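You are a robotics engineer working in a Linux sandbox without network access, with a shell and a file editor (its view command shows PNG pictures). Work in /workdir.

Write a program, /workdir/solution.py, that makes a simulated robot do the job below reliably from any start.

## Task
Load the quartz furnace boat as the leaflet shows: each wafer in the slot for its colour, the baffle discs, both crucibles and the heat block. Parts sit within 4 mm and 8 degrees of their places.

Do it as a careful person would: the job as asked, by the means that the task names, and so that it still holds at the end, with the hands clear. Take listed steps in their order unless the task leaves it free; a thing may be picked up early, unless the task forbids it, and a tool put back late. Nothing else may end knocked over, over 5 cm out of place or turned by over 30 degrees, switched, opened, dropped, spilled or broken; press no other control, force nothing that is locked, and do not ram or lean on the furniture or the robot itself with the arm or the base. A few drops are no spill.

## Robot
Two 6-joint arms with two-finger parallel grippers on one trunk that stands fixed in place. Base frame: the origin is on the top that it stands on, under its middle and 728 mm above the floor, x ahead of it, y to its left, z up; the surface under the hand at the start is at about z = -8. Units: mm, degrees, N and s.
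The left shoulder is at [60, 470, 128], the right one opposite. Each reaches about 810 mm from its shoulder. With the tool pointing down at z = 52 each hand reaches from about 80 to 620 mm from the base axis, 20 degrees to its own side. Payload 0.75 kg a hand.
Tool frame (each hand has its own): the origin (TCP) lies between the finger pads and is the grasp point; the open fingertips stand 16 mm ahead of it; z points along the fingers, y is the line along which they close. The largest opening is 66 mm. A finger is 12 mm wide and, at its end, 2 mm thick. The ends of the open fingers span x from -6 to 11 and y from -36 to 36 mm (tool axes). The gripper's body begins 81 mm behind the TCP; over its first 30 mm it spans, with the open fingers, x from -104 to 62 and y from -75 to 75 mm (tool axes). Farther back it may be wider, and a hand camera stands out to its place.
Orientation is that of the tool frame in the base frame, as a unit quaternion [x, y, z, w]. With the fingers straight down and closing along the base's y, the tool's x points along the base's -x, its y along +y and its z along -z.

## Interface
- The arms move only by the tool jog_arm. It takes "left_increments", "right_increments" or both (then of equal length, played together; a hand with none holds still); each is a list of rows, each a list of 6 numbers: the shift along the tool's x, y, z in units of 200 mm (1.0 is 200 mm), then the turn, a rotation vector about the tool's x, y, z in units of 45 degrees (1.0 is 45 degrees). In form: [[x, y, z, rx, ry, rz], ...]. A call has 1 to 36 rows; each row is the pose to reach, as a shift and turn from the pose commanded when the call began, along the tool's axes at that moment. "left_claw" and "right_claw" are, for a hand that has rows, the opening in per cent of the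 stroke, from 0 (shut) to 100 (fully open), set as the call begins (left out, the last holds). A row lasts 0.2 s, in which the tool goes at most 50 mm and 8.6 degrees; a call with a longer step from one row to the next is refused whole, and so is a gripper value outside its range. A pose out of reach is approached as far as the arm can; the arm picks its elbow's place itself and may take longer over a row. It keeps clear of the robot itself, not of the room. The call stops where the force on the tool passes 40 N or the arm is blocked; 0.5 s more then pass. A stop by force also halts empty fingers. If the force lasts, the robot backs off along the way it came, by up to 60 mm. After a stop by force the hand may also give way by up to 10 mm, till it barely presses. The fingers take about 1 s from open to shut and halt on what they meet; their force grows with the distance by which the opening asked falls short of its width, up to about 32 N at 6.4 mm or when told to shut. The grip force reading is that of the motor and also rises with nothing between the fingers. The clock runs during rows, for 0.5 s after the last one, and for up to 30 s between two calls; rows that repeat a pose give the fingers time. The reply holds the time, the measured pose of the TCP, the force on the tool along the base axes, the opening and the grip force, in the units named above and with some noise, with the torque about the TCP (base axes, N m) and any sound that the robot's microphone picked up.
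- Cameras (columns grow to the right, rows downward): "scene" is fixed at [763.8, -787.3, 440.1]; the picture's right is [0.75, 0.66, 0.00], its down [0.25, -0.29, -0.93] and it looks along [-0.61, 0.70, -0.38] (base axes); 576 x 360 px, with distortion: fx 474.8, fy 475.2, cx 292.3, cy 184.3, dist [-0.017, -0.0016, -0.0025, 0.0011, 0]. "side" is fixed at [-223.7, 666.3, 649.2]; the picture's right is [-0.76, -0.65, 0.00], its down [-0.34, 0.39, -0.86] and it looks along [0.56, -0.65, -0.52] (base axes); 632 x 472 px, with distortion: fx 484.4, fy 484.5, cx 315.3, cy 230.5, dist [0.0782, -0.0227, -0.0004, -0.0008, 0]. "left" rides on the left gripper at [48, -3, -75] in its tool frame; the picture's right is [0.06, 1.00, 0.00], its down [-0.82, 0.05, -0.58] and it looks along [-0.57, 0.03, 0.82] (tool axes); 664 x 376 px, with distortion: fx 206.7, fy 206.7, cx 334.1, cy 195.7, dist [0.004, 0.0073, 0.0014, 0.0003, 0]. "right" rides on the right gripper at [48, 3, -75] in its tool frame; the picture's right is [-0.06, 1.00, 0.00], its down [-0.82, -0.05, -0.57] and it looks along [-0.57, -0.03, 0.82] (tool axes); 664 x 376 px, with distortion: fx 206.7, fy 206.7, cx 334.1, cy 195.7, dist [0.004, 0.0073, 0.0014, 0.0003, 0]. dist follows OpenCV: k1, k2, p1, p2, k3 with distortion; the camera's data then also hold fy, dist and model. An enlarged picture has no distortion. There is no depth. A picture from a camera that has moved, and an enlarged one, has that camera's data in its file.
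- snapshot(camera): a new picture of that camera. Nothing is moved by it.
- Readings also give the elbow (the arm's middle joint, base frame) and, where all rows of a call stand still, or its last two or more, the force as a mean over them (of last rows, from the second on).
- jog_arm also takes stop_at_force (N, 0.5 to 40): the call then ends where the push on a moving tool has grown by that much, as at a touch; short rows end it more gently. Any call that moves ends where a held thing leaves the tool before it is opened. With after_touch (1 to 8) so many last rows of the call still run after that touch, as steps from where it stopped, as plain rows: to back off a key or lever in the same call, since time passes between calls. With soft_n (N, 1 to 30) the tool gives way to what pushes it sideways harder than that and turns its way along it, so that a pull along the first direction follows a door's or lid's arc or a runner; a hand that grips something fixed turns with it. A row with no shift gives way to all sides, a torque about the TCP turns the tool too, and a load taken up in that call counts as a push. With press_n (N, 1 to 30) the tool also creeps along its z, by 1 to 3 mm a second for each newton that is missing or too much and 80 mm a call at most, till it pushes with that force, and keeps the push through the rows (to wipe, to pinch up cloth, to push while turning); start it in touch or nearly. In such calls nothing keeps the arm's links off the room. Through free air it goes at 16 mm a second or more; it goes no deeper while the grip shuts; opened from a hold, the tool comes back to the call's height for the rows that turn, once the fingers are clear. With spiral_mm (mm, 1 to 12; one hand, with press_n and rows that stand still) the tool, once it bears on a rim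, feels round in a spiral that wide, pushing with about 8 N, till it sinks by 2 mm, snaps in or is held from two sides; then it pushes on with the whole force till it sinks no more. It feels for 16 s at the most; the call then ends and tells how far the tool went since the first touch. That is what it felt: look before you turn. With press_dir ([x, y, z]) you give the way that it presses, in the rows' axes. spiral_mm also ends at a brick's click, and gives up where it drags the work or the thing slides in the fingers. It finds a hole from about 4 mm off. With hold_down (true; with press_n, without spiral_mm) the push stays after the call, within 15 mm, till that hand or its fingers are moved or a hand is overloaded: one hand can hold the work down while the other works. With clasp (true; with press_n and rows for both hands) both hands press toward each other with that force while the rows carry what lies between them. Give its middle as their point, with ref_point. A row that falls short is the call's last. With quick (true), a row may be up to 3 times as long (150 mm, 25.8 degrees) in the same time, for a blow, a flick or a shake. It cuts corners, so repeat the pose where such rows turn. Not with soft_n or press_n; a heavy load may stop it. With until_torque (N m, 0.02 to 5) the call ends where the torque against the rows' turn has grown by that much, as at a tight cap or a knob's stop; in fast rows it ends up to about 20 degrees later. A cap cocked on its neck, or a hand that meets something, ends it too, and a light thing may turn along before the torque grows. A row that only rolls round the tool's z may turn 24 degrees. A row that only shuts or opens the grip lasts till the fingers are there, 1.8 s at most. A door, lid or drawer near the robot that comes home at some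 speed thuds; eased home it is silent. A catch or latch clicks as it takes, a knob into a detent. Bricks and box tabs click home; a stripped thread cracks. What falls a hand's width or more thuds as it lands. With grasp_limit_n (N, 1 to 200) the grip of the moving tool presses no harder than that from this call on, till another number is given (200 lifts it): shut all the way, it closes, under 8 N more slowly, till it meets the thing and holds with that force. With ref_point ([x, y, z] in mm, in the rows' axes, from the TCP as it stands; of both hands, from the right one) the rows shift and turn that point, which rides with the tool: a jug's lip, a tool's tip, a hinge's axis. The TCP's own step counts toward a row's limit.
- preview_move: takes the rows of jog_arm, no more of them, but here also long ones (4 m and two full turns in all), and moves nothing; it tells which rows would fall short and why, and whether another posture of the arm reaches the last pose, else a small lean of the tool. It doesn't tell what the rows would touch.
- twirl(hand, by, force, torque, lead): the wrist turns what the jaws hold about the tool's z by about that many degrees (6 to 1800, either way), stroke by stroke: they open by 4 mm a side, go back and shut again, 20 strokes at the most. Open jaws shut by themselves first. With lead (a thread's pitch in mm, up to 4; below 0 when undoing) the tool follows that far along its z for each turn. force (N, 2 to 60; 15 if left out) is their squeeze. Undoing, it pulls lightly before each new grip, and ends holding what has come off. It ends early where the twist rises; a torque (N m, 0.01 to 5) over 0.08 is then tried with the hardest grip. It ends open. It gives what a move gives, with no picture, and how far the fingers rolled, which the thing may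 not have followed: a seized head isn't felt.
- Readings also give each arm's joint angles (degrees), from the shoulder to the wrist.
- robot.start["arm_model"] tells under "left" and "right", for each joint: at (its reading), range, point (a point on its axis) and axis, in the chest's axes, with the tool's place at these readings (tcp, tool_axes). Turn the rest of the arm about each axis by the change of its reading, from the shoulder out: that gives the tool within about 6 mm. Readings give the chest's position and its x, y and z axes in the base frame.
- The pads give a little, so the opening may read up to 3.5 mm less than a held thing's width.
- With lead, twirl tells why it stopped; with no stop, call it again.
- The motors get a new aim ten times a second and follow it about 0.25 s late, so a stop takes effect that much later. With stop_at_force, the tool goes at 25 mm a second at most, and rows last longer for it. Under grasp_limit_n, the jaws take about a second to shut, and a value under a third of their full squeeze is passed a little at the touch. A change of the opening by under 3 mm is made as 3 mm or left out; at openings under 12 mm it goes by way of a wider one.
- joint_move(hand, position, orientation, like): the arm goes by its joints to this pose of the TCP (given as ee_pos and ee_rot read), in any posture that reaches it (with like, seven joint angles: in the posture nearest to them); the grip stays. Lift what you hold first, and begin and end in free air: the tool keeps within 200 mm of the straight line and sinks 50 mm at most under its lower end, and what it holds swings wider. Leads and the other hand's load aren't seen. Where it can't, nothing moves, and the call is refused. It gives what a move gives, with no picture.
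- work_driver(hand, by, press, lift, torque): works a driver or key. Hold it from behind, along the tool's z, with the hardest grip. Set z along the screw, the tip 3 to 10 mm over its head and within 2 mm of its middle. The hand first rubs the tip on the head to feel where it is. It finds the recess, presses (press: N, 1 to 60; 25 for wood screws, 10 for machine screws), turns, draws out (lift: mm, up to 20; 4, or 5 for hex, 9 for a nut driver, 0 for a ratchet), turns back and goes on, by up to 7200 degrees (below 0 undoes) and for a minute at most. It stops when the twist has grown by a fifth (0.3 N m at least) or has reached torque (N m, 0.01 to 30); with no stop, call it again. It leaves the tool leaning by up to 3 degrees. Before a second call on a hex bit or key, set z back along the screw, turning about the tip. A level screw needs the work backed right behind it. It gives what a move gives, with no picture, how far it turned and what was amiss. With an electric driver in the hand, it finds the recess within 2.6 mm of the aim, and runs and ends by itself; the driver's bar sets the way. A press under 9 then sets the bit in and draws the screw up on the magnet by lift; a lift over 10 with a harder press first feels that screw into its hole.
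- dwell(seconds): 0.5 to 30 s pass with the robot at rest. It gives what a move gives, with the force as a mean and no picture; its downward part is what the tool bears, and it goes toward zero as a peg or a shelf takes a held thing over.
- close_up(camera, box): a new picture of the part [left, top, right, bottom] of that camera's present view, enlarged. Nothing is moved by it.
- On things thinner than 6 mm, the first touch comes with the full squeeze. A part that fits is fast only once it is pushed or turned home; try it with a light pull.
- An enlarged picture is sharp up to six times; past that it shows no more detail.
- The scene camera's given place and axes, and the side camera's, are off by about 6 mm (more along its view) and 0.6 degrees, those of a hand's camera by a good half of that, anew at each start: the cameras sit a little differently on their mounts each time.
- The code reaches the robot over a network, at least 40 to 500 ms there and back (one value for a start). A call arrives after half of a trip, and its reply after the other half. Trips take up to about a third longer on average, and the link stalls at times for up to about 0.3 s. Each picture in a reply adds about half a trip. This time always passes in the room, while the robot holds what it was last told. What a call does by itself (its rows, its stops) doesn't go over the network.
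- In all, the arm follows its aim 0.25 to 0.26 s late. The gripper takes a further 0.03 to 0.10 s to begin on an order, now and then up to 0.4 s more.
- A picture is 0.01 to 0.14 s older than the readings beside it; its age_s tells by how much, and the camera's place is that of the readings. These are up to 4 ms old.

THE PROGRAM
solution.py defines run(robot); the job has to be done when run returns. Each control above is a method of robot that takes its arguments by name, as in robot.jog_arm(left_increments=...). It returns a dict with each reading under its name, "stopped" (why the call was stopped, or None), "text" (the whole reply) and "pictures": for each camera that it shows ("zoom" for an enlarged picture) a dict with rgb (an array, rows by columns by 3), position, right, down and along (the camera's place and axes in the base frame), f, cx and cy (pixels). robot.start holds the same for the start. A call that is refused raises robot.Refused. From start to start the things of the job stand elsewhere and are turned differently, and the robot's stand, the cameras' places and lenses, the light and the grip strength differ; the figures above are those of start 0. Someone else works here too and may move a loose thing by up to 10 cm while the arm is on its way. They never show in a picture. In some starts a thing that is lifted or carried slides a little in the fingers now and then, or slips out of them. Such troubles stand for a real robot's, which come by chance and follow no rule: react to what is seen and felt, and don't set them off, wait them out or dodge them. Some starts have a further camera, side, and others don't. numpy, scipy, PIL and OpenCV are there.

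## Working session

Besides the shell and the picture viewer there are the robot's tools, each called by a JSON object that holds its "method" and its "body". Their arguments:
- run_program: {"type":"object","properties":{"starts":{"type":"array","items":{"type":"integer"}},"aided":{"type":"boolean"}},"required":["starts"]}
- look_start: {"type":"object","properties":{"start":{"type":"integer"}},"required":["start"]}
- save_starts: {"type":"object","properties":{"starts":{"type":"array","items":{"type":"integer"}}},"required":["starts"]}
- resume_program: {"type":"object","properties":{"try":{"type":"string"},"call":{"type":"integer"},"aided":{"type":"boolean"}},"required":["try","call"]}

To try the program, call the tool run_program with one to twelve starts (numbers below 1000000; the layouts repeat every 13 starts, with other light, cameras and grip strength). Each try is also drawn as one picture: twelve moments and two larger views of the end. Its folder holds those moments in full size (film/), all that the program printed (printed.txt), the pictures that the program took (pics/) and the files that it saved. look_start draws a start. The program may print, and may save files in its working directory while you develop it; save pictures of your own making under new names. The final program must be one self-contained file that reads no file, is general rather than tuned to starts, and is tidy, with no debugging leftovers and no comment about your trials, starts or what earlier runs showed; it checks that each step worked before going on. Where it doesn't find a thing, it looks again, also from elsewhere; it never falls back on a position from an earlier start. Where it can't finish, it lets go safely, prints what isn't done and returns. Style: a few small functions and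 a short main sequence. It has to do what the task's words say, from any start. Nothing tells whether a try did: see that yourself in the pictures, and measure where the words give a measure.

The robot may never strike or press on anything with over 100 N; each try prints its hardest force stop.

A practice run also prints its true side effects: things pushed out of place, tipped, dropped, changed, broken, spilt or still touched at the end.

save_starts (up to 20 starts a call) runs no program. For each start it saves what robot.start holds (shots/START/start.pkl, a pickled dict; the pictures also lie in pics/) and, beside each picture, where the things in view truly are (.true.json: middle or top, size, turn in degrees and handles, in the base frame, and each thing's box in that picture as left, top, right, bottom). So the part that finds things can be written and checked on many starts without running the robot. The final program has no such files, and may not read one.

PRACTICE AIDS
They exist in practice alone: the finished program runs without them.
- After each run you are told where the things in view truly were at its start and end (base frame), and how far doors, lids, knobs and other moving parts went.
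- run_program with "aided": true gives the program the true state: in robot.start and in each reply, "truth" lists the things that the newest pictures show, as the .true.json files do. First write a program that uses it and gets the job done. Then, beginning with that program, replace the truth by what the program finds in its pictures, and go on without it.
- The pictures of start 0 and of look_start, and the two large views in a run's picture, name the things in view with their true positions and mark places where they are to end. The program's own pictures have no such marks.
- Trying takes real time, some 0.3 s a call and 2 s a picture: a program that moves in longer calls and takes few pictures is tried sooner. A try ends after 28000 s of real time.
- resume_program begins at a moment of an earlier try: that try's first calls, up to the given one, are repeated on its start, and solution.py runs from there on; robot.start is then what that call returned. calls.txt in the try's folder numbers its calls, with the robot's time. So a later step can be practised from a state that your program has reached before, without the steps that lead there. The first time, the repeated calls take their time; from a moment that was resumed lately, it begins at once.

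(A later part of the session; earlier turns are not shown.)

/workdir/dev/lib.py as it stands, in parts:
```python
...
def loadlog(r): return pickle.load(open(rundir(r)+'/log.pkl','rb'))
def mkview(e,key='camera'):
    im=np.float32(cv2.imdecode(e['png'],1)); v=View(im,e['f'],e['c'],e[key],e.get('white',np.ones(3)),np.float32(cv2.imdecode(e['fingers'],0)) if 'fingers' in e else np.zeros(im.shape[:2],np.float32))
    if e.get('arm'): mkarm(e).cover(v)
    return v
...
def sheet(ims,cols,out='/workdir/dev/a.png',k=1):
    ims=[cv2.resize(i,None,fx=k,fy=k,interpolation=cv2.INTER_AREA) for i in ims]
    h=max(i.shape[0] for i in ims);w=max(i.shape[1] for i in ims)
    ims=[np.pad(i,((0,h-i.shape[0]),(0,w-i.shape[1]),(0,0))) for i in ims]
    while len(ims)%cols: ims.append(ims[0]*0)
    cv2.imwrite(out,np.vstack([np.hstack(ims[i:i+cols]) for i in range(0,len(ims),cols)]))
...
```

{"method": "run_program", "body": {"starts": [134,135,136,137,138,139,140,141,142,143,144,145], "aided": true}}

```text
start 134: the program ran to its end; ended at 627 s after 375 calls; force stops 0; side effects: none; picture: runs/022_start134/film.png
truly, at the start (base frame, mm): coated wafer middle [201.0, 220.0, 30.0], turned 7.0 degrees; dummy wafer middle [231.0, 223.0, 30.0], turned 7.0 degrees; baffle disc middle [260.0, 227.0, 30.0], turned 7.0 degrees; coated wafer middle [290.0, 231.0, 30.0], turned 7.0 degrees; coated wafer middle [320.0, 235.0, 30.0], turned 7.0 degrees; coated wafer middle [278.0, -386.0, 30.0], turned 7.0 degrees; coated wafer middle [308.0, -382.0, 30.0], turned 7.0 degrees; baffle disc middle [337.0, -378.0, 30.0], turned 7.0 degrees; coated wafer middle [367.0, -374.0, 30.0], turned 7.0 degrees; dummy wafer middle [397.0, -370.0, 30.0], turned 7.0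 degrees; sulfur crucible middle [412.0, 190.0, 6.0], turned 117.0 degrees; oxide crucible middle [444.0, 49.0, 6.0], turned -86.0 degrees; heat block middle [477.0, -164.0, 18.0], turned 0.0 degrees; quartz boat middle [314.0, -74.0, 18.0], turned -83.0 degrees; furnace boat leaflet middle [659.0, -127.0, 127.0], turned -79.0 degrees
truly, at the end (base frame, mm): coated wafer middle [325.0, -165.0, 36.0], turned -82.0 degrees; dummy wafer middle [309.0, -34.0, 36.0], turned 97.0 degrees; baffle disc middle [306.0, -12.0, 36.0], turned 97.0 degrees; coated wafer middle [323.0, -143.0, 36.0], turned -83.0 degrees; coated wafer middle [320.0, -121.0, 36.0], turned -83.0 degrees; coated wafer middle [317.0, -100.0, 36.0], turned -83.0 degrees; coated wafer middle [312.0, -56.0, 36.0], turned 97.0 degrees; baffle disc middle [331.0, -209.0, 36.0], turned 97.0 degrees; coated wafer middle [314.0, -78.0, 36.0], turned -83.0 degrees; dummy wafer middle [328.0, -187.0, 36.0], turned -83.0 degrees; sulfur crucible middle [293.0, 90.0, 18.0], turned 97.0 degrees; oxide crucible middle [301.0, 35.0, 18.0], turned -83.0 degrees; heat block middle [336.0, -247.0, 31.0], turned 97.0 degrees; eroded target middle [205.0, 462.0, 23.0], turned -83.0 degrees; magnetron leaflet middle [559.0, 679.0, 127.0], turned -83.0 degrees; quartz boat middle [314.0, -74.0, 18.0], turned -83.0 degrees

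start 135: the program ran to its end; ended at 622 s after 383 calls; force stops 0; side effects: none; picture: runs/022_start135/film.png
truly, at the start (base frame, mm): coated wafer middle [232.0, 174.0, 32.0], turned 1.0 degrees; dummy wafer middle [262.0, 174.0, 32.0], turned 1.0 degrees; baffle disc middle [292.0, 175.0, 32.0], turned 1.0 degrees; coated wafer middle [322.0, 175.0, 32.0], turned 1.0 degrees; coated wafer middle [352.0, 176.0, 32.0], turned 1.0 degrees; coated wafer middle [242.0, -436.0, 32.0], turned 1.0 degrees; coated wafer middle [272.0, -436.0, 32.0], turned 1.0 degrees; baffle disc middle [302.0, -435.0, 32.0], turned 1.0 degrees; coated wafer middle [332.0, -435.0, 32.0], turned 1.0 degrees; dummy wafer middle [362.0, -434.0, 32.0], turned 1.0 degrees; sulfur crucible middle [383.0, -148.0, 8.0], turned -15.0 degrees; oxide crucible middle [368.0, 291.0, 8.0], turned 16.0 degrees; heat block middle [572.0, -351.0, 20.0], turned 53.0 degrees; gun chimney middle [270.0, 584.0, 92.0], turned -89.0 degrees; ground shield middle [270.0, 584.0, 52.0], turned -89.0 degrees; eroded target middle [263.0, 414.0, 25.0], turned -89.0 degrees
truly, at the end (base frame, mm): coated wafer middle [314.0, -222.0, 38.0], turned 91.0 degrees; dummy wafer middle [314.0, -244.0, 38.0], turned -89.0 degrees; baffle disc middle [311.0, -68.0, 38.0], turned -89.0 degrees; coated wafer middle [313.0, -200.0, 38.0], turned -90.0 degrees; coated wafer middle [313.0, -178.0, 38.0], turned -89.0 degrees; coated wafer middle [313.0, -156.0, 38.0], turned 91.0 degrees; coated wafer middle [312.0, -112.0, 38.0], turned -89.0 degrees; baffle disc middle [314.0, -266.0, 38.0], turned 91.0 degrees; coated wafer middle [312.0, -134.0, 38.0], turned -89.0 degrees; dummy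 wafer middle [312.0, -90.0, 38.0], turned -89.0 degrees; sulfur crucible middle [309.0, 36.0, 20.0], turned 90.0 degrees; oxide crucible middle [311.0, -20.0, 20.0], turned 91.0 degrees; heat block middle [315.0, -306.0, 33.0], turned -89.0 degrees; gun chimney middle [270.0, 584.0, 92.0], turned -89.0 degrees; ground shield middle [270.0, 584.0, 52.0], turned -89.0 degrees; eroded target middle [263.0, 414.0, 25.0], turned -89.0 degrees

start 136: the program ran to its end; ended at 708 s after 394 calls; force stops 0; side effects: none; picture: runs/022_start136/film.png
truly, at the start (base frame, mm): coated wafer middle [220.0, 174.0, 30.0], turned 3.0 degrees; dummy wafer middle [250.0, 175.0, 30.0], turned 3.0 degrees; baffle disc middle [280.0, 176.0, 30.0], turned 3.0 degrees; coated wafer middle [310.0, 178.0, 30.0], turned 3.0 degrees; coated wafer middle [340.0, 179.0, 30.0], turned 3.0 degrees; coated wafer middle [249.0, -436.0, 30.0], turned 3.0 degrees; coated wafer middle [279.0, -434.0, 30.0], turned 3.0 degrees; baffle disc middle [309.0, -433.0, 30.0], turned 3.0 degrees; coated wafer middle [339.0, -431.0, 30.0], turned 3.0 degrees; dummy wafer middle [369.0, -430.0, 30.0], turned 3.0 degrees; sulfur crucible middle [375.0, -131.0, 6.0], turned -25.0 degrees; oxide crucible middle [98.0, -100.0, 6.0], turned 67.0 degrees; heat block middle [160.0, -182.0, 18.0], turned -63.0 degrees; eroded target middle [244.0, 415.0, 23.0], turned -87.0 degrees; magnetron leaflet middle [614.0, 603.0, 127.0], turned -87.0 degrees; quartz boat middle [309.0, -127.0, 18.0], turned -87.0 degrees
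truly, at the end (base frame, mm): coated wafer middle [314.0, -220.0, 36.0], turned -87.0 degrees; dummy wafer middle [308.0, -88.0, 35.0], turned -87.0 degrees; baffle disc middle [306.0, -66.0, 35.0], turned -88.0 degrees; coated wafer middle [313.0, -198.0, 36.0], turned -87.0 degrees; coated wafer middle [312.0, -175.0, 35.0], turned -87.0 degrees; coated wafer middle [311.0, -154.0, 35.0], turned 93.0 degrees; coated wafer middle [309.0, -110.0, 35.0], turned 93.0 degrees; baffle disc middle [316.0, -264.0, 36.0], turned 93.0 degrees; coated wafer middle [310.0, -132.0, 35.0], turned -87.0 degrees; dummy wafer middle [315.0, -242.0, 36.0], turned -88.0 degrees; sulfur crucible middle [302.0, 38.0, 18.0], turned -88.0 degrees; oxide crucible middle [305.0, -18.0, 18.0], turned 92.0 degrees; heat block middle [318.0, -303.0, 31.0], turned -87.0 degrees; eroded target middle [244.0, 415.0, 23.0], turned -87.0 degrees; magnetron leaflet middle [614.0, 603.0, 127.0], turned -87.0 degrees; quartz boat middle [309.0, -128.0, 18.0], turned -87.0 degrees

start 137: the program ran to its end; ended at 39 s after 21 calls; force stops 0; side effects: none; picture: runs/022_start137/film.png
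truly, at the start (base frame, mm): coated wafer middle [245.0, 166.0, 35.0], turned -3.0 degrees; dummy wafer middle [275.0, 165.0, 35.0], turned -3.0 degrees; baffle disc middle [305.0, 163.0, 35.0], turned -3.0 degrees; coated wafer middle [335.0, 162.0, 35.0], turned -3.0 degrees; coated wafer middle [365.0, 160.0, 35.0], turned -3.0 degrees; coated wafer middle [213.0, -443.0, 35.0], turned -3.0 degrees; coated wafer middle [243.0, -444.0, 35.0], turned -3.0 degrees; baffle disc middle [272.0, -446.0, 35.0], turned -3.0 degrees; coated wafer middle [302.0, -448.0, 35.0], turned -3.0 degrees; dummy wafer middle [332.0, -449.0, 35.0], turned -3.0 degrees; sulfur crucible middle [435.0, -236.0, 11.0], turned 118.0 degrees; oxide crucible middle [126.0, -223.0, 11.0], turned 83.0 degrees; heat block middle [363.0, -269.0, 23.0], turned -39.0 degrees; gun chimney middle [312.0, 573.0, 95.0], turned -93.0 degrees; ground shield middle [312.0, 573.0, 55.0], turned -93.0 degrees; eroded target middle [293.0, 404.0, 28.0], turned -93.0 degrees
truly, at the end (base frame, mm): coated wafer middle [245.0, 166.0, 35.0], turned -3.0 degrees; dummy wafer middle [275.0, 165.0, 35.0], turned -3.0 degrees; baffle disc middle [305.0, 163.0, 35.0], turned -3.0 degrees; coated wafer middle [335.0, 162.0, 35.0], turned -3.0 degrees; coated wafer middle [365.0, 160.0, 35.0], turned -3.0 degrees; coated wafer middle [213.0, -443.0, 35.0], turned -3.0 degrees; coated wafer middle [243.0, -444.0, 35.0], turned -3.0 degrees; baffle disc middle [272.0, -446.0, 35.0], turned -3.0 degrees; coated wafer middle [302.0, -448.0, 35.0], turned -3.0 degrees; dummy wafer middle [332.0, -449.0, 35.0], turned -3.0 degrees; sulfur crucible middle [435.0, -236.0, 11.0], turned 118.0 degrees; oxide crucible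 middle [126.0, -223.0, 11.0], turned 83.0 degrees; heat block middle [363.0, -269.0, 23.0], turned -39.0 degrees; gun chimney middle [312.0, 573.0, 95.0], turned -93.0 degrees; ground shield middle [312.0, 573.0, 55.0], turned -93.0 degrees; eroded target middle [293.0, 404.0, 28.0], turned -93.0 degrees
Stopped, as the right camera does not show the boat or a rack where expected. Not loaded: oxide crucible, sulfur crucible, heat block, wafer, wafer, baffle disc, wafer, wafer, wafer, wafer, baffle disc, wafer, wafer

start 138: the program ran to its end; ended at 612 s after 361 calls; force stops 0; side effects: none; picture: runs/022_start138/film.png
truly, at the start (base frame, mm): coated wafer middle [238.0, 156.0, 27.0], turned -3.0 degrees; dummy wafer middle [268.0, 155.0, 27.0], turned -3.0 degrees; baffle disc middle [298.0, 153.0, 27.0], turned -3.0 degrees; coated wafer middle [328.0, 152.0, 27.0], turned -3.0 degrees; coated wafer middle [358.0, 151.0, 27.0], turned -3.0 degrees; coated wafer middle [210.0, -453.0, 27.0], turned -3.0 degrees; coated wafer middle [240.0, -455.0, 27.0], turned -3.0 degrees; baffle disc middle [270.0, -456.0, 27.0], turned -3.0 degrees; coated wafer middle [300.0, -457.0, 27.0], turned -3.0 degrees; dummy wafer middle [330.0, -459.0, 27.0], turned -3.0 degrees; sulfur crucible middle [374.0, -185.0, 3.0], turned -125.0 degrees; oxide crucible middle [209.0, -239.0, 3.0], turned -93.0 degrees; heat block middle [445.0, -542.0, 16.0], turned -102.0 degrees; gun chimney middle [301.0, 564.0, 87.0], turned -93.0 degrees; ground shield middle [301.0, 564.0, 48.0], turned -93.0 degrees; eroded target middle [284.0, 394.0, 20.0], turned -93.0 degrees
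truly, at the end (base frame, mm): coated wafer middle [295.0, -244.0, 33.0], turned -93.0 degrees; dummy wafer middle [301.0, -112.0, 33.0], turned 87.0 degrees; baffle disc middle [302.0, -90.0, 33.0], turned -93.0 degrees; coated wafer middle [295.0, -222.0, 33.0], turned -93.0 degrees; coated wafer middle [297.0, -200.0, 33.0], turned -92.0 degrees; coated wafer middle [298.0, -178.0, 33.0], turned 87.0 degrees; coated wafer middle [300.0, -134.0, 33.0], turned 87.0 degrees; baffle disc middle [292.0, -288.0, 33.0], turned -93.0 degrees; coated wafer middle [299.0, -156.0, 33.0], turned 88.0 degrees; dummy wafer middle [293.0, -266.0, 33.0], turned -93.0 degrees; sulfur crucible middle [306.0, 14.0, 15.0], turned -93.0 degrees; oxide crucible middle [304.0, -42.0, 15.0], turned -93.0 degrees; heat block middle [291.0, -328.0, 29.0], turned -93.0 degrees; gun chimney middle [301.0, 564.0, 87.0], turned -93.0 degrees; ground shield middle [301.0, 564.0, 48.0], turned -93.0 degrees; eroded target middle [284.0, 394.0, 20.0], turned -93.0 degrees

start 139: the program ran to its end; ended at 791 s after 419 calls; force stops 0; side effects: none; picture: runs/022_start139/film.png
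truly, at the start (base frame, mm): coated wafer middle [232.0, 129.0, 30.0], turned -4.0 degrees; dummy wafer middle [261.0, 127.0, 30.0], turned -4.0 degrees; baffle disc middle [291.0, 125.0, 30.0], turned -4.0 degrees; coated wafer middle [321.0, 123.0, 30.0], turned -4.0 degrees; coated wafer middle [351.0, 121.0, 30.0], turned -4.0 degrees; coated wafer middle [192.0, -480.0, 30.0], turned -4.0 degrees; coated wafer middle [222.0, -482.0, 30.0], turned -4.0 degrees; baffle disc middle [252.0, -484.0, 30.0], turned -4.0 degrees; coated wafer middle [282.0, -486.0, 30.0], turned -4.0 degrees; dummy wafer middle [312.0, -488.0, 30.0], turned -4.0 degrees; sulfur crucible middle [154.0, -167.0, 6.0], turned 109.0 degrees; oxide crucible middle [351.0, -253.0, 6.0], turned 133.0 degrees; heat block middle [395.0, -338.0, 18.0], turned -119.0 degrees; gun chimney middle [303.0, 535.0, 90.0], turned -94.0 degrees; ground shield middle [303.0, 535.0, 50.0], turned -94.0 degrees; eroded target middle [282.0, 366.0, 23.0], turned -94.0 degrees
truly, at the end (base frame, mm): coated wafer middle [281.0, -272.0, 36.0], turned -94.0 degrees; dummy wafer middle [289.0, -140.0, 36.0], turned -94.0 degrees; baffle disc middle [291.0, -118.0, 36.0], turned 86.0 degrees; coated wafer middle [282.0, -250.0, 36.0], turned -94.0 degrees; coated wafer middle [284.0, -227.0, 36.0], turned 86.0 degrees; coated wafer middle [285.0, -205.0, 36.0], turned 86.0 degrees; coated wafer middle [288.0, -161.0, 36.0], turned 86.0 degrees; baffle disc middle [278.0, -315.0, 36.0], turned 86.0 degrees; coated wafer middle [286.0, -184.0, 36.0], turned 86.0 degrees; dummy wafer middle [279.0, -293.0, 36.0], turned 86.0 degrees; sulfur crucible middle [297.0, -13.0, 18.0], turned 86.0 degrees; oxide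 crucible middle [294.0, -69.0, 18.0], turned 86.0 degrees; heat block middle [275.0, -354.0, 31.0], turned 86.0 degrees; gun chimney middle [303.0, 535.0, 90.0], turned -94.0 degrees; ground shield middle [303.0, 535.0, 50.0], turned -94.0 degrees; eroded target middle [282.0, 366.0, 23.0], turned -94.0 degrees
oxide crucible: it is no longer where it was seen

start 140: the program ran to its end; ended at 795 s after 432 calls; force stops 0; side effects: none; picture: runs/022_start140/film.png
truly, at the start (base frame, mm): coated wafer middle [219.0, 115.0, 31.0], turned 3.0 degrees; dummy wafer middle [249.0, 117.0, 31.0], turned 3.0 degrees; baffle disc middle [279.0, 119.0, 31.0], turned 3.0 degrees; coated wafer middle [309.0, 120.0, 31.0], turned 3.0 degrees; coated wafer middle [339.0, 122.0, 31.0], turned 3.0 degrees; coated wafer middle [252.0, -494.0, 31.0], turned 3.0 degrees; coated wafer middle [282.0, -492.0, 31.0], turned 3.0 degrees; baffle disc middle [312.0, -491.0, 31.0], turned 3.0 degrees; coated wafer middle [342.0, -489.0, 31.0], turned 3.0 degrees; dummy wafer middle [372.0, -487.0, 31.0], turned 3.0 degrees; sulfur crucible middle [154.0, 61.0, 7.0], turned 41.0 degrees; oxide crucible middle [441.0, 201.0, 7.0], turned 41.0 degrees; heat block middle [466.0, -194.0, 20.0], turned -66.0 degrees; quartz boat middle [310.0, -185.0, 19.0], turned -87.0 degrees; furnace boat leaflet middle [648.0, -171.0, 129.0], turned -92.0 degrees; eroded target middle [241.0, 357.0, 24.0], turned -87.0 degrees
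truly, at the end (base frame, mm): coated wafer middle [315.0, -277.0, 37.0], turned 93.0 degrees; dummy wafer middle [308.0, -145.0, 37.0], turned -87.0 degrees; baffle disc middle [307.0, -123.0, 37.0], turned 93.0 degrees; coated wafer middle [314.0, -255.0, 37.0], turned 93.0 degrees; coated wafer middle [313.0, -233.0, 37.0], turned 93.0 degrees; coated wafer middle [312.0, -211.0, 37.0], turned -87.0 degrees; coated wafer middle [310.0, -167.0, 37.0], turned 93.0 degrees; baffle disc middle [318.0, -321.0, 37.0], turned 93.0 degrees; coated wafer middle [311.0, -189.0, 37.0], turned -87.0 degrees; dummy wafer middle [317.0, -299.0, 37.0], turned -88.0 degrees; sulfur crucible middle [302.0, -20.0, 19.0], turned 93.0 degrees; oxide crucible middle [305.0, -76.0, 19.0], turned 93.0 degrees; heat block middle [320.0, -361.0, 32.0], turned -87.0 degrees; gun chimney middle [242.0, 527.0, 91.0], turned -87.0 degrees; ground shield middle [242.0, 527.0, 52.0], turned -87.0 degrees; eroded target middle [241.0, 357.0, 24.0], turned -87.0 degrees
oxide crucible: it is not in the fingers
sulfur crucible: it is no longer where it was seen

start 141: the program ran to its end; ended at 710 s after 379 calls; force stops 0; side effects: none; picture: runs/022_start141/film.png
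truly, at the start (base frame, mm): coated wafer middle [240.0, 210.0, 33.0], turned 2.0 degrees; dummy wafer middle [270.0, 211.0, 33.0], turned 2.0 degrees; baffle disc middle [300.0, 213.0, 33.0], turned 2.0 degrees; coated wafer middle [330.0, 214.0, 33.0], turned 2.0 degrees; coated wafer middle [360.0, 215.0, 33.0], turned 2.0 degrees; coated wafer middle [266.0, -399.0, 33.0], turned 2.0 degrees; coated wafer middle [296.0, -398.0, 33.0], turned 2.0 degrees; baffle disc middle [326.0, -397.0, 33.0], turned 2.0 degrees; coated wafer middle [356.0, -395.0, 33.0], turned 2.0 degrees; dummy wafer middle [386.0, -394.0, 33.0], turned 2.0 degrees; sulfur crucible middle [447.0, -159.0, 9.0], turned -47.0 degrees; oxide crucible middle [181.0, -240.0, 9.0], turned 125.0 degrees; heat block middle [433.0, -73.0, 21.0], turned 169.0 degrees; quartz boat middle [328.0, -91.0, 21.0], turned -88.0 degrees; furnace boat leaflet middle [624.0, -82.0, 131.0], turned -80.0 degrees
truly, at the end (base frame, mm): coated wafer middle [332.0, -184.0, 39.0], turned -88.0 degrees; dummy wafer middle [333.0, -206.0, 39.0], turned -88.0 degrees; baffle disc middle [325.0, -30.0, 39.0], turned 93.0 degrees; coated wafer middle [331.0, -162.0, 39.0], turned -87.0 degrees; coated wafer middle [330.0, -139.0, 39.0], turned -88.0 degrees; coated wafer middle [329.0, -118.0, 39.0], turned 92.0 degrees; coated wafer middle [327.0, -74.0, 39.0], turned -88.0 degrees; baffle disc middle [334.0, -228.0, 39.0], turned 92.0 degrees; coated wafer middle [328.0, -95.0, 39.0], turned 93.0 degrees; dummy wafer middle [326.0, -51.0, 39.0], turned -88.0 degrees; sulfur crucible middle [321.0, 74.0, 21.0], turned 92.0 degrees; oxide crucible middle [323.0, 19.0, 21.0], turned 92.0 degrees; heat block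 middle [335.0, -267.0, 34.0], turned 92.0 degrees; eroded target middle [265.0, 451.0, 26.0], turned -88.0 degrees; quartz boat middle [328.0, -92.0, 21.0], turned -88.0 degrees; magnetron leaflet middle [636.0, 637.0, 131.0], turned -88.0 degrees

start 142: the program ran to its end; ended at 709 s after 423 calls; force stops 0; side effects: none; picture: runs/022_start142/film.png
truly, at the start (base frame, mm): coated wafer middle [254.0, 187.0, 32.0], turned 1.0 degrees; dummy wafer middle [284.0, 187.0, 32.0], turned 1.0 degrees; baffle disc middle [314.0, 188.0, 32.0], turned 1.0 degrees; coated wafer middle [344.0, 188.0, 32.0], turned 1.0 degrees; coated wafer middle [374.0, 189.0, 32.0], turned 1.0 degrees; coated wafer middle [266.0, -423.0, 32.0], turned 1.0 degrees; coated wafer middle [296.0, -423.0, 32.0], turned 1.0 degrees; baffle disc middle [326.0, -422.0, 32.0], turned 1.0 degrees; coated wafer middle [356.0, -421.0, 32.0], turned 1.0 degrees; dummy wafer middle [386.0, -421.0, 32.0], turned 1.0 degrees; sulfur crucible middle [447.0, 23.0, 8.0], turned 35.0 degrees; oxide crucible middle [212.0, -172.0, 8.0], turned 53.0 degrees; heat block middle [499.0, -417.0, 21.0], turned 72.0 degrees; quartz boat middle [335.0, -117.0, 20.0], turned -89.0 degrees; furnace boat leaflet middle [668.0, -145.0, 130.0], turned -94.0 degrees
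truly, at the end (base frame, mm): coated wafer middle [337.0, -208.0, 38.0], turned -89.0 degrees; dummy wafer middle [335.0, -76.0, 38.0], turned -89.0 degrees; baffle disc middle [334.0, -54.0, 38.0], turned -89.0 degrees; coated wafer middle [337.0, -186.0, 38.0], turned -89.0 degrees; coated wafer middle [336.0, -164.0, 38.0], turned -89.0 degrees; coated wafer middle [336.0, -142.0, 38.0], turned -89.0 degrees; coated wafer middle [335.0, -98.0, 38.0], turned -89.0 degrees; baffle disc middle [338.0, -252.0, 38.0], turned -89.0 degrees; coated wafer middle [335.0, -120.0, 38.0], turned -89.0 degrees; dummy wafer middle [337.0, -230.0, 38.0], turned -89.0 degrees; sulfur crucible middle [333.0, 50.0, 20.0], turned 91.0 degrees; oxide crucible middle [334.0, -6.0, 20.0], turned 91.0 degrees; heat block middle [338.0, -292.0, 34.0], turned -89.0 degrees; eroded target middle [285.0, 427.0, 25.0], turned -89.0 degrees; quartz boat middle [335.0, -116.0, 20.0], turned -89.0 degrees; magnetron leaflet middle [660.0, 605.0, 130.0], turned -89.0 degrees

start 143: the program ran to its end; ended at 879 s after 409 calls; force stops 0; side effects: none; picture: runs/022_start143/film.png
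truly, at the start (base frame, mm): coated wafer middle [221.0, 155.0, 32.0], turned 2.0 degrees; dummy wafer middle [250.0, 156.0, 32.0], turned 2.0 degrees; baffle disc middle [280.0, 157.0, 32.0], turned 2.0 degrees; coated wafer middle [310.0, 159.0, 32.0], turned 2.0 degrees; coated wafer middle [340.0, 160.0, 32.0], turned 2.0 degrees; coated wafer middle [244.0, -454.0, 32.0], turned 2.0 degrees; coated wafer middle [274.0, -453.0, 32.0], turned 2.0 degrees; baffle disc middle [304.0, -452.0, 32.0], turned 2.0 degrees; coated wafer middle [334.0, -451.0, 32.0], turned 2.0 degrees; dummy wafer middle [364.0, -450.0, 32.0], turned 2.0 degrees; sulfur crucible middle [426.0, -138.0, 8.0], turned 95.0 degrees; oxide crucible middle [85.0, 117.0, 8.0], turned -79.0 degrees; heat block middle [214.0, -302.0, 20.0], turned 83.0 degrees; gun chimney middle [249.0, 567.0, 92.0], turned -88.0 degrees; ground shield middle [249.0, 567.0, 52.0], turned -88.0 degrees; eroded target middle [246.0, 396.0, 25.0], turned -88.0 degrees
truly, at the end (base frame, mm): coated wafer middle [308.0, -151.0, 38.0], turned 92.0 degrees; dummy wafer middle [312.0, -261.0, 38.0], turned -88.0 degrees; baffle disc middle [305.0, -85.0, 38.0], turned -88.0 degrees; coated wafer middle [310.0, -216.0, 38.0], turned -88.0 degrees; coated wafer middle [309.0, -195.0, 38.0], turned -88.0 degrees; coated wafer middle [309.0, -173.0, 38.0], turned -88.0 degrees; coated wafer middle [307.0, -129.0, 38.0], turned -88.0 degrees; baffle disc middle [313.0, -283.0, 38.0], turned -88.0 degrees; coated wafer middle [311.0, -239.0, 38.0], turned 92.0 degrees; dummy wafer middle [306.0, -107.0, 38.0], turned -88.0 degrees; sulfur crucible middle [302.0, 20.0, 20.0], turned -88.0 degrees; oxide crucible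 middle [304.0, -37.0, 20.0], turned 92.0 degrees; heat block middle [314.0, -323.0, 33.0], turned -88.0 degrees; gun chimney middle [249.0, 567.0, 92.0], turned -88.0 degrees; ground shield middle [249.0, 567.0, 52.0], turned -88.0 degrees; eroded target middle [246.0, 396.0, 25.0], turned -88.0 degrees

start 144: the program ran to its end; ended at 685 s after 349 calls; force stops 0; side effects: none; picture: runs/022_start144/film.png
truly, at the start (base frame, mm): coated wafer middle [216.0, 108.0, 31.0], turned 0.0 degrees; dummy wafer middle [246.0, 108.0, 31.0], turned 0.0 degrees; baffle disc middle [276.0, 108.0, 31.0], turned 0.0 degrees; coated wafer middle [306.0, 108.0, 31.0], turned 0.0 degrees; coated wafer middle [336.0, 108.0, 31.0], turned 0.0 degrees; coated wafer middle [216.0, -502.0, 31.0], turned 0.0 degrees; coated wafer middle [246.0, -502.0, 31.0], turned 0.0 degrees; baffle disc middle [276.0, -502.0, 31.0], turned 0.0 degrees; coated wafer middle [306.0, -502.0, 31.0], turned 0.0 degrees; dummy wafer middle [336.0, -502.0, 31.0], turned 0.0 degrees; sulfur crucible middle [359.0, -197.0, 7.0], turned 2.0 degrees; oxide crucible middle [138.0, 17.0, 7.0], turned 45.0 degrees; heat block middle [490.0, -379.0, 20.0], turned -29.0 degrees; gun chimney middle [261.0, 518.0, 91.0], turned -90.0 degrees; ground shield middle [261.0, 518.0, 52.0], turned -90.0 degrees; magnetron leaflet middle [630.0, 518.0, 129.0], turned -90.0 degrees
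truly, at the end (base frame, mm): coated wafer middle [291.0, -201.0, 37.0], turned -91.0 degrees; dummy wafer middle [291.0, -156.0, 37.0], turned 90.0 degrees; baffle disc middle [291.0, -134.0, 37.0], turned -90.0 degrees; coated wafer middle [291.0, -267.0, 37.0], turned 90.0 degrees; coated wafer middle [291.0, -245.0, 37.0], turned 90.0 degrees; coated wafer middle [291.0, -223.0, 37.0], turned -90.0 degrees; coated wafer middle [291.0, -179.0, 37.0], turned 90.0 degrees; baffle disc middle [291.0, -333.0, 37.0], turned 90.0 degrees; coated wafer middle [291.0, -289.0, 37.0], turned 90.0 degrees; dummy wafer middle [291.0, -311.0, 37.0], turned -90.0 degrees; sulfur crucible middle [292.0, -30.0, 19.0], turned 90.0 degrees; oxide crucible middle [291.0, -86.0, 19.0], turned 90.0 degrees; heat block middle [291.0, -373.0, 33.0], turned -90.0 degrees; gun chimney middle [261.0, 518.0, 91.0], turned -90.0 degrees; ground shield middle [261.0, 518.0, 52.0], turned -90.0 degrees; quartz boat middle [291.0, -197.0, 19.0], turned -90.0 degrees

start 145: the program ran to its end; ended at 636 s after 376 calls; force stops 0; side effects: none; picture: runs/022_start145/film.png
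truly, at the start (base frame, mm): coated wafer middle [196.0, 229.0, 30.0], turned 0.0 degrees; dummy wafer middle [226.0, 229.0, 30.0], turned 0.0 degrees; baffle disc middle [256.0, 229.0, 30.0], turned 0.0 degrees; coated wafer middle [286.0, 229.0, 30.0], turned 0.0 degrees; coated wafer middle [316.0, 229.0, 30.0], turned 0.0 degrees; coated wafer middle [196.0, -381.0, 30.0], turned 0.0 degrees; coated wafer middle [226.0, -381.0, 30.0], turned 0.0 degrees; baffle disc middle [256.0, -381.0, 30.0], turned 0.0 degrees; coated wafer middle [286.0, -381.0, 30.0], turned 0.0 degrees; dummy wafer middle [316.0, -381.0, 30.0], turned 0.0 degrees; sulfur crucible middle [410.0, 138.0, 6.0], turned -54.0 degrees; oxide crucible middle [63.0, -82.0, 6.0], turned 90.0 degrees; heat block middle [156.0, -54.0, 18.0], turned 78.0 degrees; quartz boat middle [271.0, -76.0, 18.0], turned -90.0 degrees; furnace boat leaflet middle [538.0, -179.0, 127.0], turned -75.0 degrees
truly, at the end (base frame, mm): coated wafer middle [271.0, -167.0, 36.0], turned -90.0 degrees; dummy wafer middle [271.0, -189.0, 36.0], turned -90.0 degrees; baffle disc middle [271.0, -14.0, 36.0], turned -90.0 degrees; coated wafer middle [271.0, -146.0, 36.0], turned -90.0 degrees; coated wafer middle [271.0, -123.0, 36.0], turned -90.0 degrees; coated wafer middle [271.0, -102.0, 36.0], turned 90.0 degrees; coated wafer middle [271.0, -58.0, 35.0], turned 90.0 degrees; baffle disc middle [271.0, -212.0, 35.0], turned -90.0 degrees; coated wafer middle [271.0, -79.0, 36.0], turned -90.0 degrees; dummy wafer middle [271.0, -35.0, 36.0], turned -90.0 degrees; sulfur crucible middle [270.0, 91.0, 18.0], turned 90.0 degrees; oxide crucible middle [270.0, 35.0, 18.0], turned -90.0 degrees; heat block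 middle [271.0, -252.0, 31.0], turned 90.0 degrees; eroded target middle [230.0, 469.0, 23.0], turned -90.0 degrees; ground shield middle [240.0, 639.0, 50.0], turned -90.0 degrees; furnace boat leaflet middle [538.0, -179.0, 127.0], turned -75.0 degrees
```

```bash
cd /workdir; cat runs/022_start137/dev.txt; cat runs/022_start137/calls.txt | cut -c1-150; grep -n -B14 -A6 "TROUBLE" runs/022_start140/dev.txt | cut -c1-220; cat dev/show.py
```

```text
[8 12s] match#0 fit 0.95 n 174 innov [ 2.95  3.31 -6.32 -0.05 -0.21  0.23] maha 1.7 hand  cpu 0.2
[10 14s] match#1 fit 0.99 n 174 innov [-0.14  0.06  0.08  0.02  0.04  0.01] maha 1.0 hand  cpu 0.1
[12 17s] match#2 fit 0.94 n 1056 innov [ 6.03  1.17 -0.6   0.37 -2.08  0.07] maha 1.0 hand [-28.76  -1.18 177.61] cpu 0.2
[13 17s] match#3 fit 0.94 n 1056 innov [ 0.03  0.01 -0.01  0.   -0.01  0.  ] maha 0.1 hand [-28.79  -1.18 177.62] cpu 0.2
[15 24s] match#4 fit 0.26 n 607 innov [-2.02 -1.74 -0.45 -0.36  1.36 -0.07] maha 1.5 hand [ 108.27 -303.82  125.98] cpu 0.3
[17 27s] match#5 fit 0.33 n 548 innov [-0.23 -1.97 -1.2  -0.27  0.48 -0.04] maha 0.9 hand [ 108.42 -306.34  151.55] cpu 0.2
[19 30s] match#6 fit 0.56 n 355 innov [-0.92 -1.68 -0.87 -0.32  0.52 -0.08] maha 0.9 hand [ 107.95 -305.85  176.26] cpu 0.2
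1 1.1 s jog_arm
2 2.0 s joint_move
3 4.8 s jog_arm
4 5.9 s jog_arm
5 6.9 s joint_move
6 11.4 s jog_arm
7 12.4 s jog_arm
8 12.6 s close_up
9 14.4 s jog_arm
10 14.7 s close_up
11 16.6 s jog_arm
12 16.8 s close_up
13 17.5 s close_up
14 24.4 s jog_arm
15 24.7 s close_up
16 27.0 s jog_arm
17 27.3 s close_up
18 29.6 s jog_arm
19 29.8 s close_up
20 32.1 s jog_arm
21 38.7 s jog_arm
256-[253 466s] PART oxide crucible [150.68 381.22  11.55]
257-[257 480s] match#135 fit 0.92 n 173 innov [-0.58  3.91 -3.71  0.29  0.19 -0.19] maha 1.6 hand  cpu 0.2
258-[259 482s] match#136 fit 0.87 n 174 innov [ 0.03 -0.    0.02  0.01  0.   -0.  ] maha 0.4 hand  cpu 0.1
259-[261 484s] match#137 fit 0.96 n 725 innov [13.07  0.21  2.79  0.13 -4.55  0.12] maha 2.9 hand [-65.39 145.51 176.43] cpu 0.1
260-[263 486s] easing 1.0 0 0 0.0
261-[263 486s] plan oxide crucible left 41.9 [-142.   10.    0.] [90. 10. -0.]
262-[266 497s] match#138 fit 0.00 n 4 innov [ 0. -0.  0. -0.  0. -0.] maha 0.0 hand [146.71 379.46  92.95] cpu 0.0
263-[268 499s] match#139 fit 0.00 n 0 innov [-0.  0. -0. -0.  0.  0.] maha 0.0 hand [150.98 366.29  42.85] cpu 0.0
264-[270 501s] match#140 fit 0.00 n 0 innov [ 0. -0.  0.  0. -0. -0.] maha 0.0 hand [155.46 370.12  11.33] cpu 0.0
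265-[271 503s] opening 25.1 miss [ 1.1  -1.2   0.63  0.21  0.16 -0.36]
266-[271 503s] squeeze left 26.0 33.0 23.9 1.38
267-[272 505s] squeeze left 26.0 32.5 23.9 1.36
268-[273 512s] REPLY ['heard: thud', 'stopped in row 29 (left hand): the held thing left the tool; the commanded pose is now the measured one'] stopped in row 29 (left hand): the held thing left the tool; the commanded p
269-[273 512s] squeeze left 26.0 22.5 23.9 0.94
270:[275 516s] TROUBLE oxide crucible it is not in the fingers
271-[280 531s] match#141 fit 0.99 n 99 innov [ 0.05  0.45 -0.34 -0.15  0.03 -0.02] maha 0.5 hand [ -1.9  109.86  49.42] cpu 0.1
272-[280 531s] SEATED oxide crucible False
273-[282 532s] match#143 fit 1.00 n 105 innov [ 0.21 -0.37  0.13  0.01  0.02 -0.03] maha 0.4 hand [ -1.28 110.16  66.14] cpu 0.1
274-[282 532s] SEATED oxide crucible False
275-[285 542s] match#145 fit 0.94 n 844 innov [-0.14  0.55  0.38  0.05  0.03  0.03] maha 0.8 hand [-79.78 -39.17 246.38] cpu 0.2
276-[287 545s] match#146 fit 0.94 n 935 innov [ 0.06 -0.28 -0.45  0.06 -0.05  0.05] maha 0.5 hand [ 28.38 -64.79 246.15] cpu 0.2
--
296-[318 600s] squeeze left 26.0 32.9 23.9 1.38
297-[318 600s] hold#159 [ 0.27  0.03  0.23  0.   -0.16  0.01] true-est [ 0.3 -0.2  0.3]
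298-[320 602s] match#160 fit 0.96 n 80 innov [ 0.13 -0.05 -0.09 -0.02  0.02  0.03] maha 0.2 hand [  0.42 110.26  26.54] cpu 0.1
299-[320 602s] squeeze left 26.0 33.1 23.9 1.38
300-[320 602s] hold#161 [ 0.32  0.07  0.4   0.1  -0.09  0.09] true-est [-0.8 -0.2  0.6]
301-[320 602s] down oxide crucible [ 0.47 -0.68  0.36] in_hand [-0.13  0.04  3.31]
302-[324 607s] match#162 fit 1.00 n 115 innov [-0.29 -0.16  0.13  0.02 -0.05  0.03] maha 0.3 hand [  0.01 115.66  52.46] cpu 0.1
303-[324 607s] SEATED oxide crucible (array([-0.95, -0.56, -0.41, -0.41,  1.26, -0.16]), np.True_)
304-[324 607s] PART sulfur crucible [-142.61  252.41   12.53]
305-[328 618s] easing 1.0 0 0 0.0
306-[328 618s] plan sulfur crucible right 42.0 [36.  0.  0.] [90.  0.  0.]
307-[331 627s] match#164 fit 0.73 n 97 innov [ 0.59 -0.48  0.15  0.21  0.13 -0.58] maha 1.5 hand [-144.8   251.93   91.21] cpu 0.1
308-[333 629s] match#165 fit 0.70 n 40 innov [ 0.65  0.11 -0.04  0.06  0.1  -0.19] maha 0.7 hand [-145.4   252.33   41.55] cpu 0.1
309-[334 629s] match#166 fit 0.86 n 251 innov [-2.08 -0.76  0.09 -0.22 -0.24  0.63] maha 2.2 hand [-143.3   253.05   41.44] cpu 0.1
310:[334 629s] TROUBLE sulfur crucible it is no longer where it was seen
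311-[337 637s] match#167 fit 0.94 n 804 innov [ 0.89  1.18 -0.54 -0.19  0.14  0.15] maha 1.5 hand [-85.69 -36.78 248.56] cpu 0.2
312-[339 640s] match#168 fit 0.95 n 1061 innov [ 0.09  0.02 -0.19  0.04 -0.05  0.03] maha 0.4 hand [ 24.08 -60.84 247.31] cpu 0.2
313-[341 644s] match#169 fit 0.00 n 31 innov [ 0.  0. -0.  0. -0.  0.] maha 0.0 hand [ 85.14 -62.2  243.26] cpu 0.0
314-[343 648s] match#170 fit 0.00 n 1 innov [ 0.  0.  0. -0.  0. -0.] maha 0.0 hand [ 81.84 125.6  246.33] cpu 0.0
315-[345 650s] match#171 fit 0.95 n 964 innov [-0.18 -0.39  0.58  0.06  0.02  0.01] maha 0.7 hand [ 22.3  107.95 244.62] cpu 0.2
316-[347 654s] match#172 fit 0.90 n 470 innov [-0.25  0.29  0.01  0.04 -0.08 -0.06] maha 0.7 hand [-98.34 162.26 248.42] cpu 0.2
exec(open('/workdir/dev/lib.py').read())
ims=[]
for a in sys.argv[1:]:
    r,ids=a.split(':'); L=loadlog(r)
    for i in map(int,ids.split(',')):
        e=L[i]
        im=holdpic(e) if 'part' in e else overlay(mkview(e),e['edges'])
        cv2.putText(im,f"{r} {i}",(3,370),0,.55,(0,255,255),1); ims.append(im)
sheet(ims,3 if len(ims)>4 else 2,k=.8 if len(ims)>4 else 1)
```

```bash
cd /workdir && cat dev/lib.py && python3 dev/show.py 022_start137:2,4,5,6
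```

```text
import glob,pickle,sys
exec(''.join(open(f).read() for f in sorted(glob.glob('/workdir/src/*.py'))))
np.set_printoptions(precision=2,suppress=True,linewidth=200)
def rundir(r): return sorted(glob.glob(f'/workdir/runs/*{r}'))[-1]
def loadlog(r): return pickle.load(open(rundir(r)+'/log.pkl','rb'))
def mkview(e,key='camera'):
    im=np.float32(cv2.imdecode(e['png'],1)); v=View(im,e['f'],e['c'],e[key],e.get('white',np.ones(3)),np.float32(cv2.imdecode(e['fingers'],0)) if 'fingers' in e else np.zeros(im.shape[:2],np.float32))
    if e.get('arm'): mkarm(e).cover(v)
    return v
def overlay(v,edges,label=''):
    im=np.uint8(v.rgb[:,:,::-1]).copy()
    if len(edges):
      off=edge_offsets(v,edges,3)
      for u,o in zip(v.pixels(edges[:,:3]),off): cv2.circle(im,tuple(int(x*16) for x in u),16,(0,255,0) if abs(o)<1 else (0,0,255),-1,cv2.LINE_AA,4)
    cv2.putText(im,label,(3,370),0,.55,(0,255,255),1); return im
def sheet(ims,cols,out='/workdir/dev/a.png',k=1):
    ims=[cv2.resize(i,None,fx=k,fy=k,interpolation=cv2.INTER_AREA) for i in ims]
    h=max(i.shape[0] for i in ims);w=max(i.shape[1] for i in ims)
    ims=[np.pad(i,((0,h-i.shape[0]),(0,w-i.shape[1]),(0,0))) for i in ims]
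    while len(ims)%cols: ims.append(ims[0]*0)
    cv2.imwrite(out,np.vstack([np.hstack(ims[i:i+cols]) for i in range(0,len(ims),cols)]))
def mkarm(e):
    a=Arm.__new__(Arm); a.__dict__.update(e['arm']); a.parts=[]
    for n,d in e['arm']['parts']:
        p=object.__new__(globals()[n]); p.__dict__.update(d); a.parts.append(p)
    return a
def mkpart(t):
    p=object.__new__(globals()[t[0]]); p.__dict__.update(t[1]); return p
def drawpart(im,v,p,at,col):
    u=v.pixels(moved(at,p.patch(moved(inv(at),v.eye)))); cv2.polylines(im,[cv2.convexHull(np.int32(u*16))],True,col,1,cv2.LINE_AA,4)
def holdpic(e):
    v=mkview(e); p=mkpart(e['part']); im=np.uint8(v.rgb[:,:,::-1]).copy()
    if not isinstance(p,Disc):
        drawpart(im,v,p,p.at,(255,0,0))
        for o in blobs(v,p): cv2.polylines(im,[np.int32(o)],True,(0,0,255),1)
        at=fit_near(v,p,p.at,IN_FINGERS)
        if at is not None: drawpart(im,v,p,at,(0,255,0))
    return im
```

View /workdir/dev/a.png

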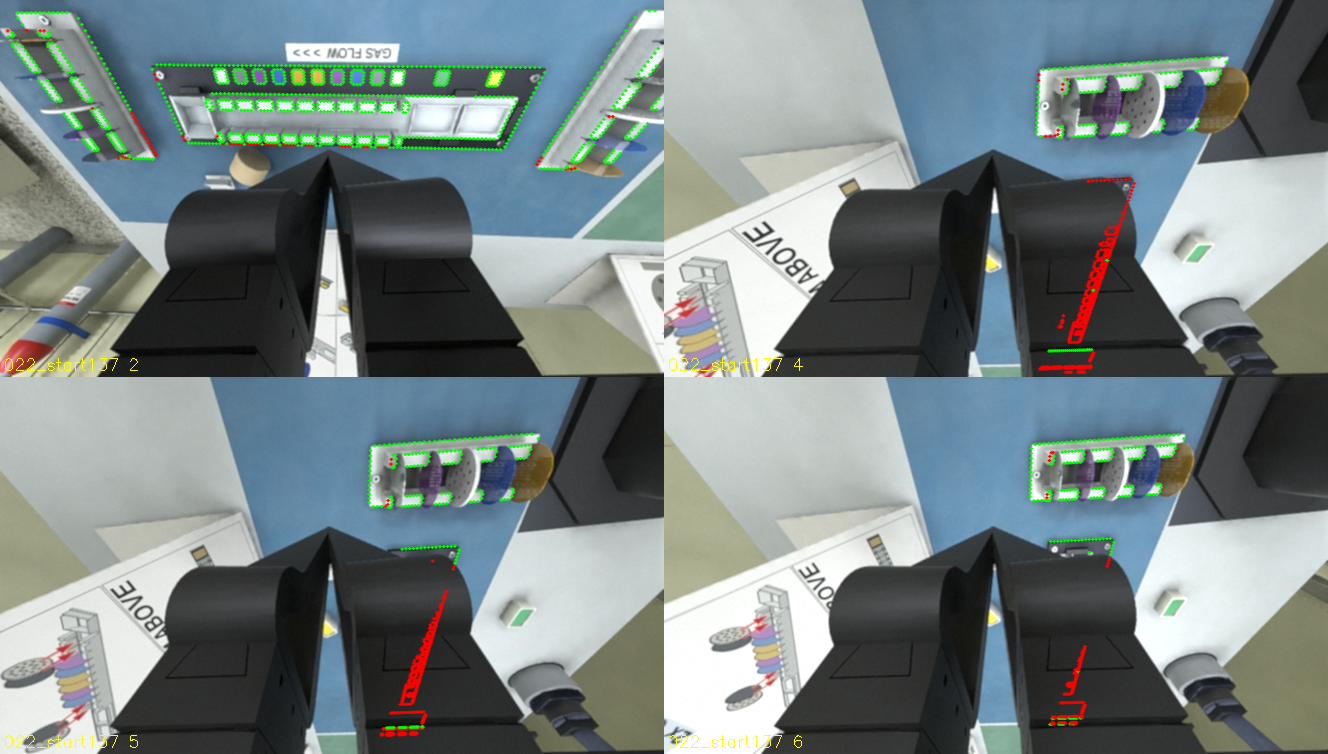

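```bash
cd /workdir && cat > dev/k1.py <<'E'
exec(open('/workdir/dev/lib.py').read())
ims=[]
for a in sys.argv[1:]:
    r,ids=a.split(':'); L=loadlog(r)
    for i in map(int,ids.split(',')):
        e=L[i]; v=mkview(e); im=np.uint8(v.rgb[:,:,::-1]).copy()
        cs=cv2.findContours(np.uint8(v.fingers),cv2.RETR_LIST,cv2.CHAIN_APPROX_SIMPLE)[0]
        cv2.polylines(im,cs,True,(0,0,255),1); cv2.putText(im,f"{r} {i} {e['arm']['opening']}",(3,370),0,.55,(0,255,255),1); ims.append(im)
sheet(ims,2)
E
python3 dev/k1.py 022_start137:4 022_start134:4,7 022_start140:166; for r in runs/022*; do sed -n 5,6p $r/dev.txt | cut -c1-36 | tr '\n' ' '; echo; done
```

```text
[15 25s] match#4 fit 0.29 n 554 inno [17 27s] match#5 fit 0.45 n 397 inno 
[15 22s] match#4 fit 0.33 n 578 inno [17 24s] match#5 fit 0.44 n 424 inno 
[15 26s] match#4 fit 0.34 n 440 inno [17 28s] match#5 fit 0.65 n 240 inno 
[15 24s] match#4 fit 0.26 n 607 inno [17 27s] match#5 fit 0.33 n 548 inno 
[15 23s] match#4 fit 0.39 n 409 inno [17 25s] match#5 fit 0.72 n 247 inno 
[15 27s] match#4 fit 0.54 n 297 inno [17 30s] match#5 fit 0.68 n 248 inno 
[15 30s] match#4 fit 0.30 n 559 inno [17 32s] match#5 fit 0.49 n 350 inno 
[15 29s] match#4 fit 0.29 n 580 inno [17 32s] match#5 fit 0.43 n 409 inno 
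[15 29s] match#4 fit 0.94 n 154 inno [18 39s] match#5 fit 0.96 n 132 inno 
[15 30s] match#4 fit 0.80 n 178 inno [18 41s] match#5 fit 0.95 n 132 inno 
[15 27s] match#4 fit 0.86 n 166 inno [18 38s] match#5 fit 0.96 n 130 inno 
[15 26s] match#4 fit 0.79 n 218 inno [18 36s] match#5 fit 0.96 n 134 inno 
```

View /workdir/dev/a.png

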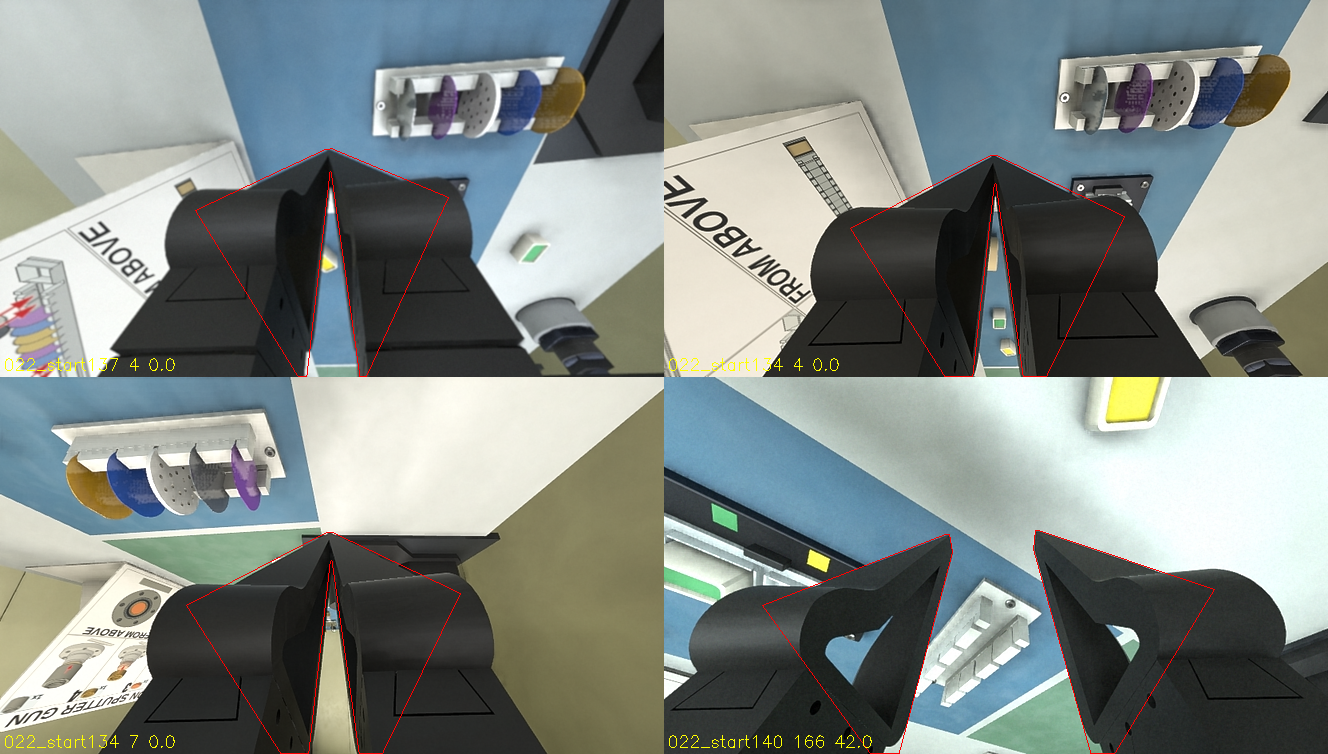

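```bash
cd /workdir && cat > dev/k2.py <<'E'
exec(open('/workdir/dev/lib.py').read())
L=loadlog('022_start140')
for i,e in enumerate(L):
    if e.get('arm') and abs(e['f']-206)<25 and e['kind']=='match': print(i,e['arm']['side'],e['arm']['opening'],round(e['f'],1),e['c'],e['arm']['mount'][:3,3])
E
python3 dev/k2.py | head -40; python3 dev/k1.py 022_start140:4,166,10,6
```

```text
2 right 0.0 208.9 [334.  196.3] [ 47.15   5.69 -94.24]
3 right 0.0 208.9 [334.  196.3] [ 47.15   5.69 -94.24]
4 right 0.0 208.9 [334.  196.3] [ 47.15   5.69 -94.24]
5 right 0.0 208.9 [334.  196.3] [ 47.15   5.69 -94.24]
6 right 0.0 208.9 [334.  196.3] [ 47.15   5.69 -94.24]
7 right 0.0 208.9 [334.  196.3] [ 47.15   5.69 -94.24]
8 right 65.9 208.9 [334.  196.3] [ 47.15   5.69 -94.24]
9 right 65.9 208.9 [334.  196.3] [ 47.15   5.69 -94.24]
10 right 65.9 208.9 [334.  196.3] [ 47.15   5.69 -94.24]
11 right 65.9 208.9 [334.  196.3] [ 47.15   5.69 -94.24]
12 right 65.9 208.9 [334.  196.3] [ 47.15   5.69 -94.24]
13 right 65.9 208.9 [334.  196.3] [ 47.15   5.69 -94.24]
137 left 0.0 208.9 [334.  196.3] [ 45.55  -2.58 -95.12]
145 right 65.9 208.9 [334.  196.3] [ 47.15   5.69 -94.24]
146 right 65.9 208.9 [334.  196.3] [ 47.15   5.69 -94.24]
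147 right 65.9 208.9 [334.  196.3] [ 47.15   5.69 -94.24]
148 right 65.9 208.9 [334.  196.3] [ 47.15   5.69 -94.24]
149 right 65.9 208.9 [334.  196.3] [ 47.15   5.69 -94.24]
150 right 65.9 208.9 [334.  196.3] [ 47.15   5.69 -94.24]
166 right 42.0 208.9 [334.  196.3] [ 47.15   5.69 -94.24]
167 right 65.9 208.9 [334.  196.3] [ 47.15   5.69 -94.24]
168 right 65.9 208.9 [334.  196.3] [ 47.15   5.69 -94.24]
169 right 65.9 208.9 [334.  196.3] [ 47.15   5.69 -94.24]
170 right 65.9 208.9 [334.  196.3] [ 47.15   5.69 -94.24]
171 right 65.9 208.9 [334.  196.3] [ 47.15   5.69 -94.24]
172 right 65.9 208.9 [334.  196.3] [ 47.15   5.69 -94.24]
```

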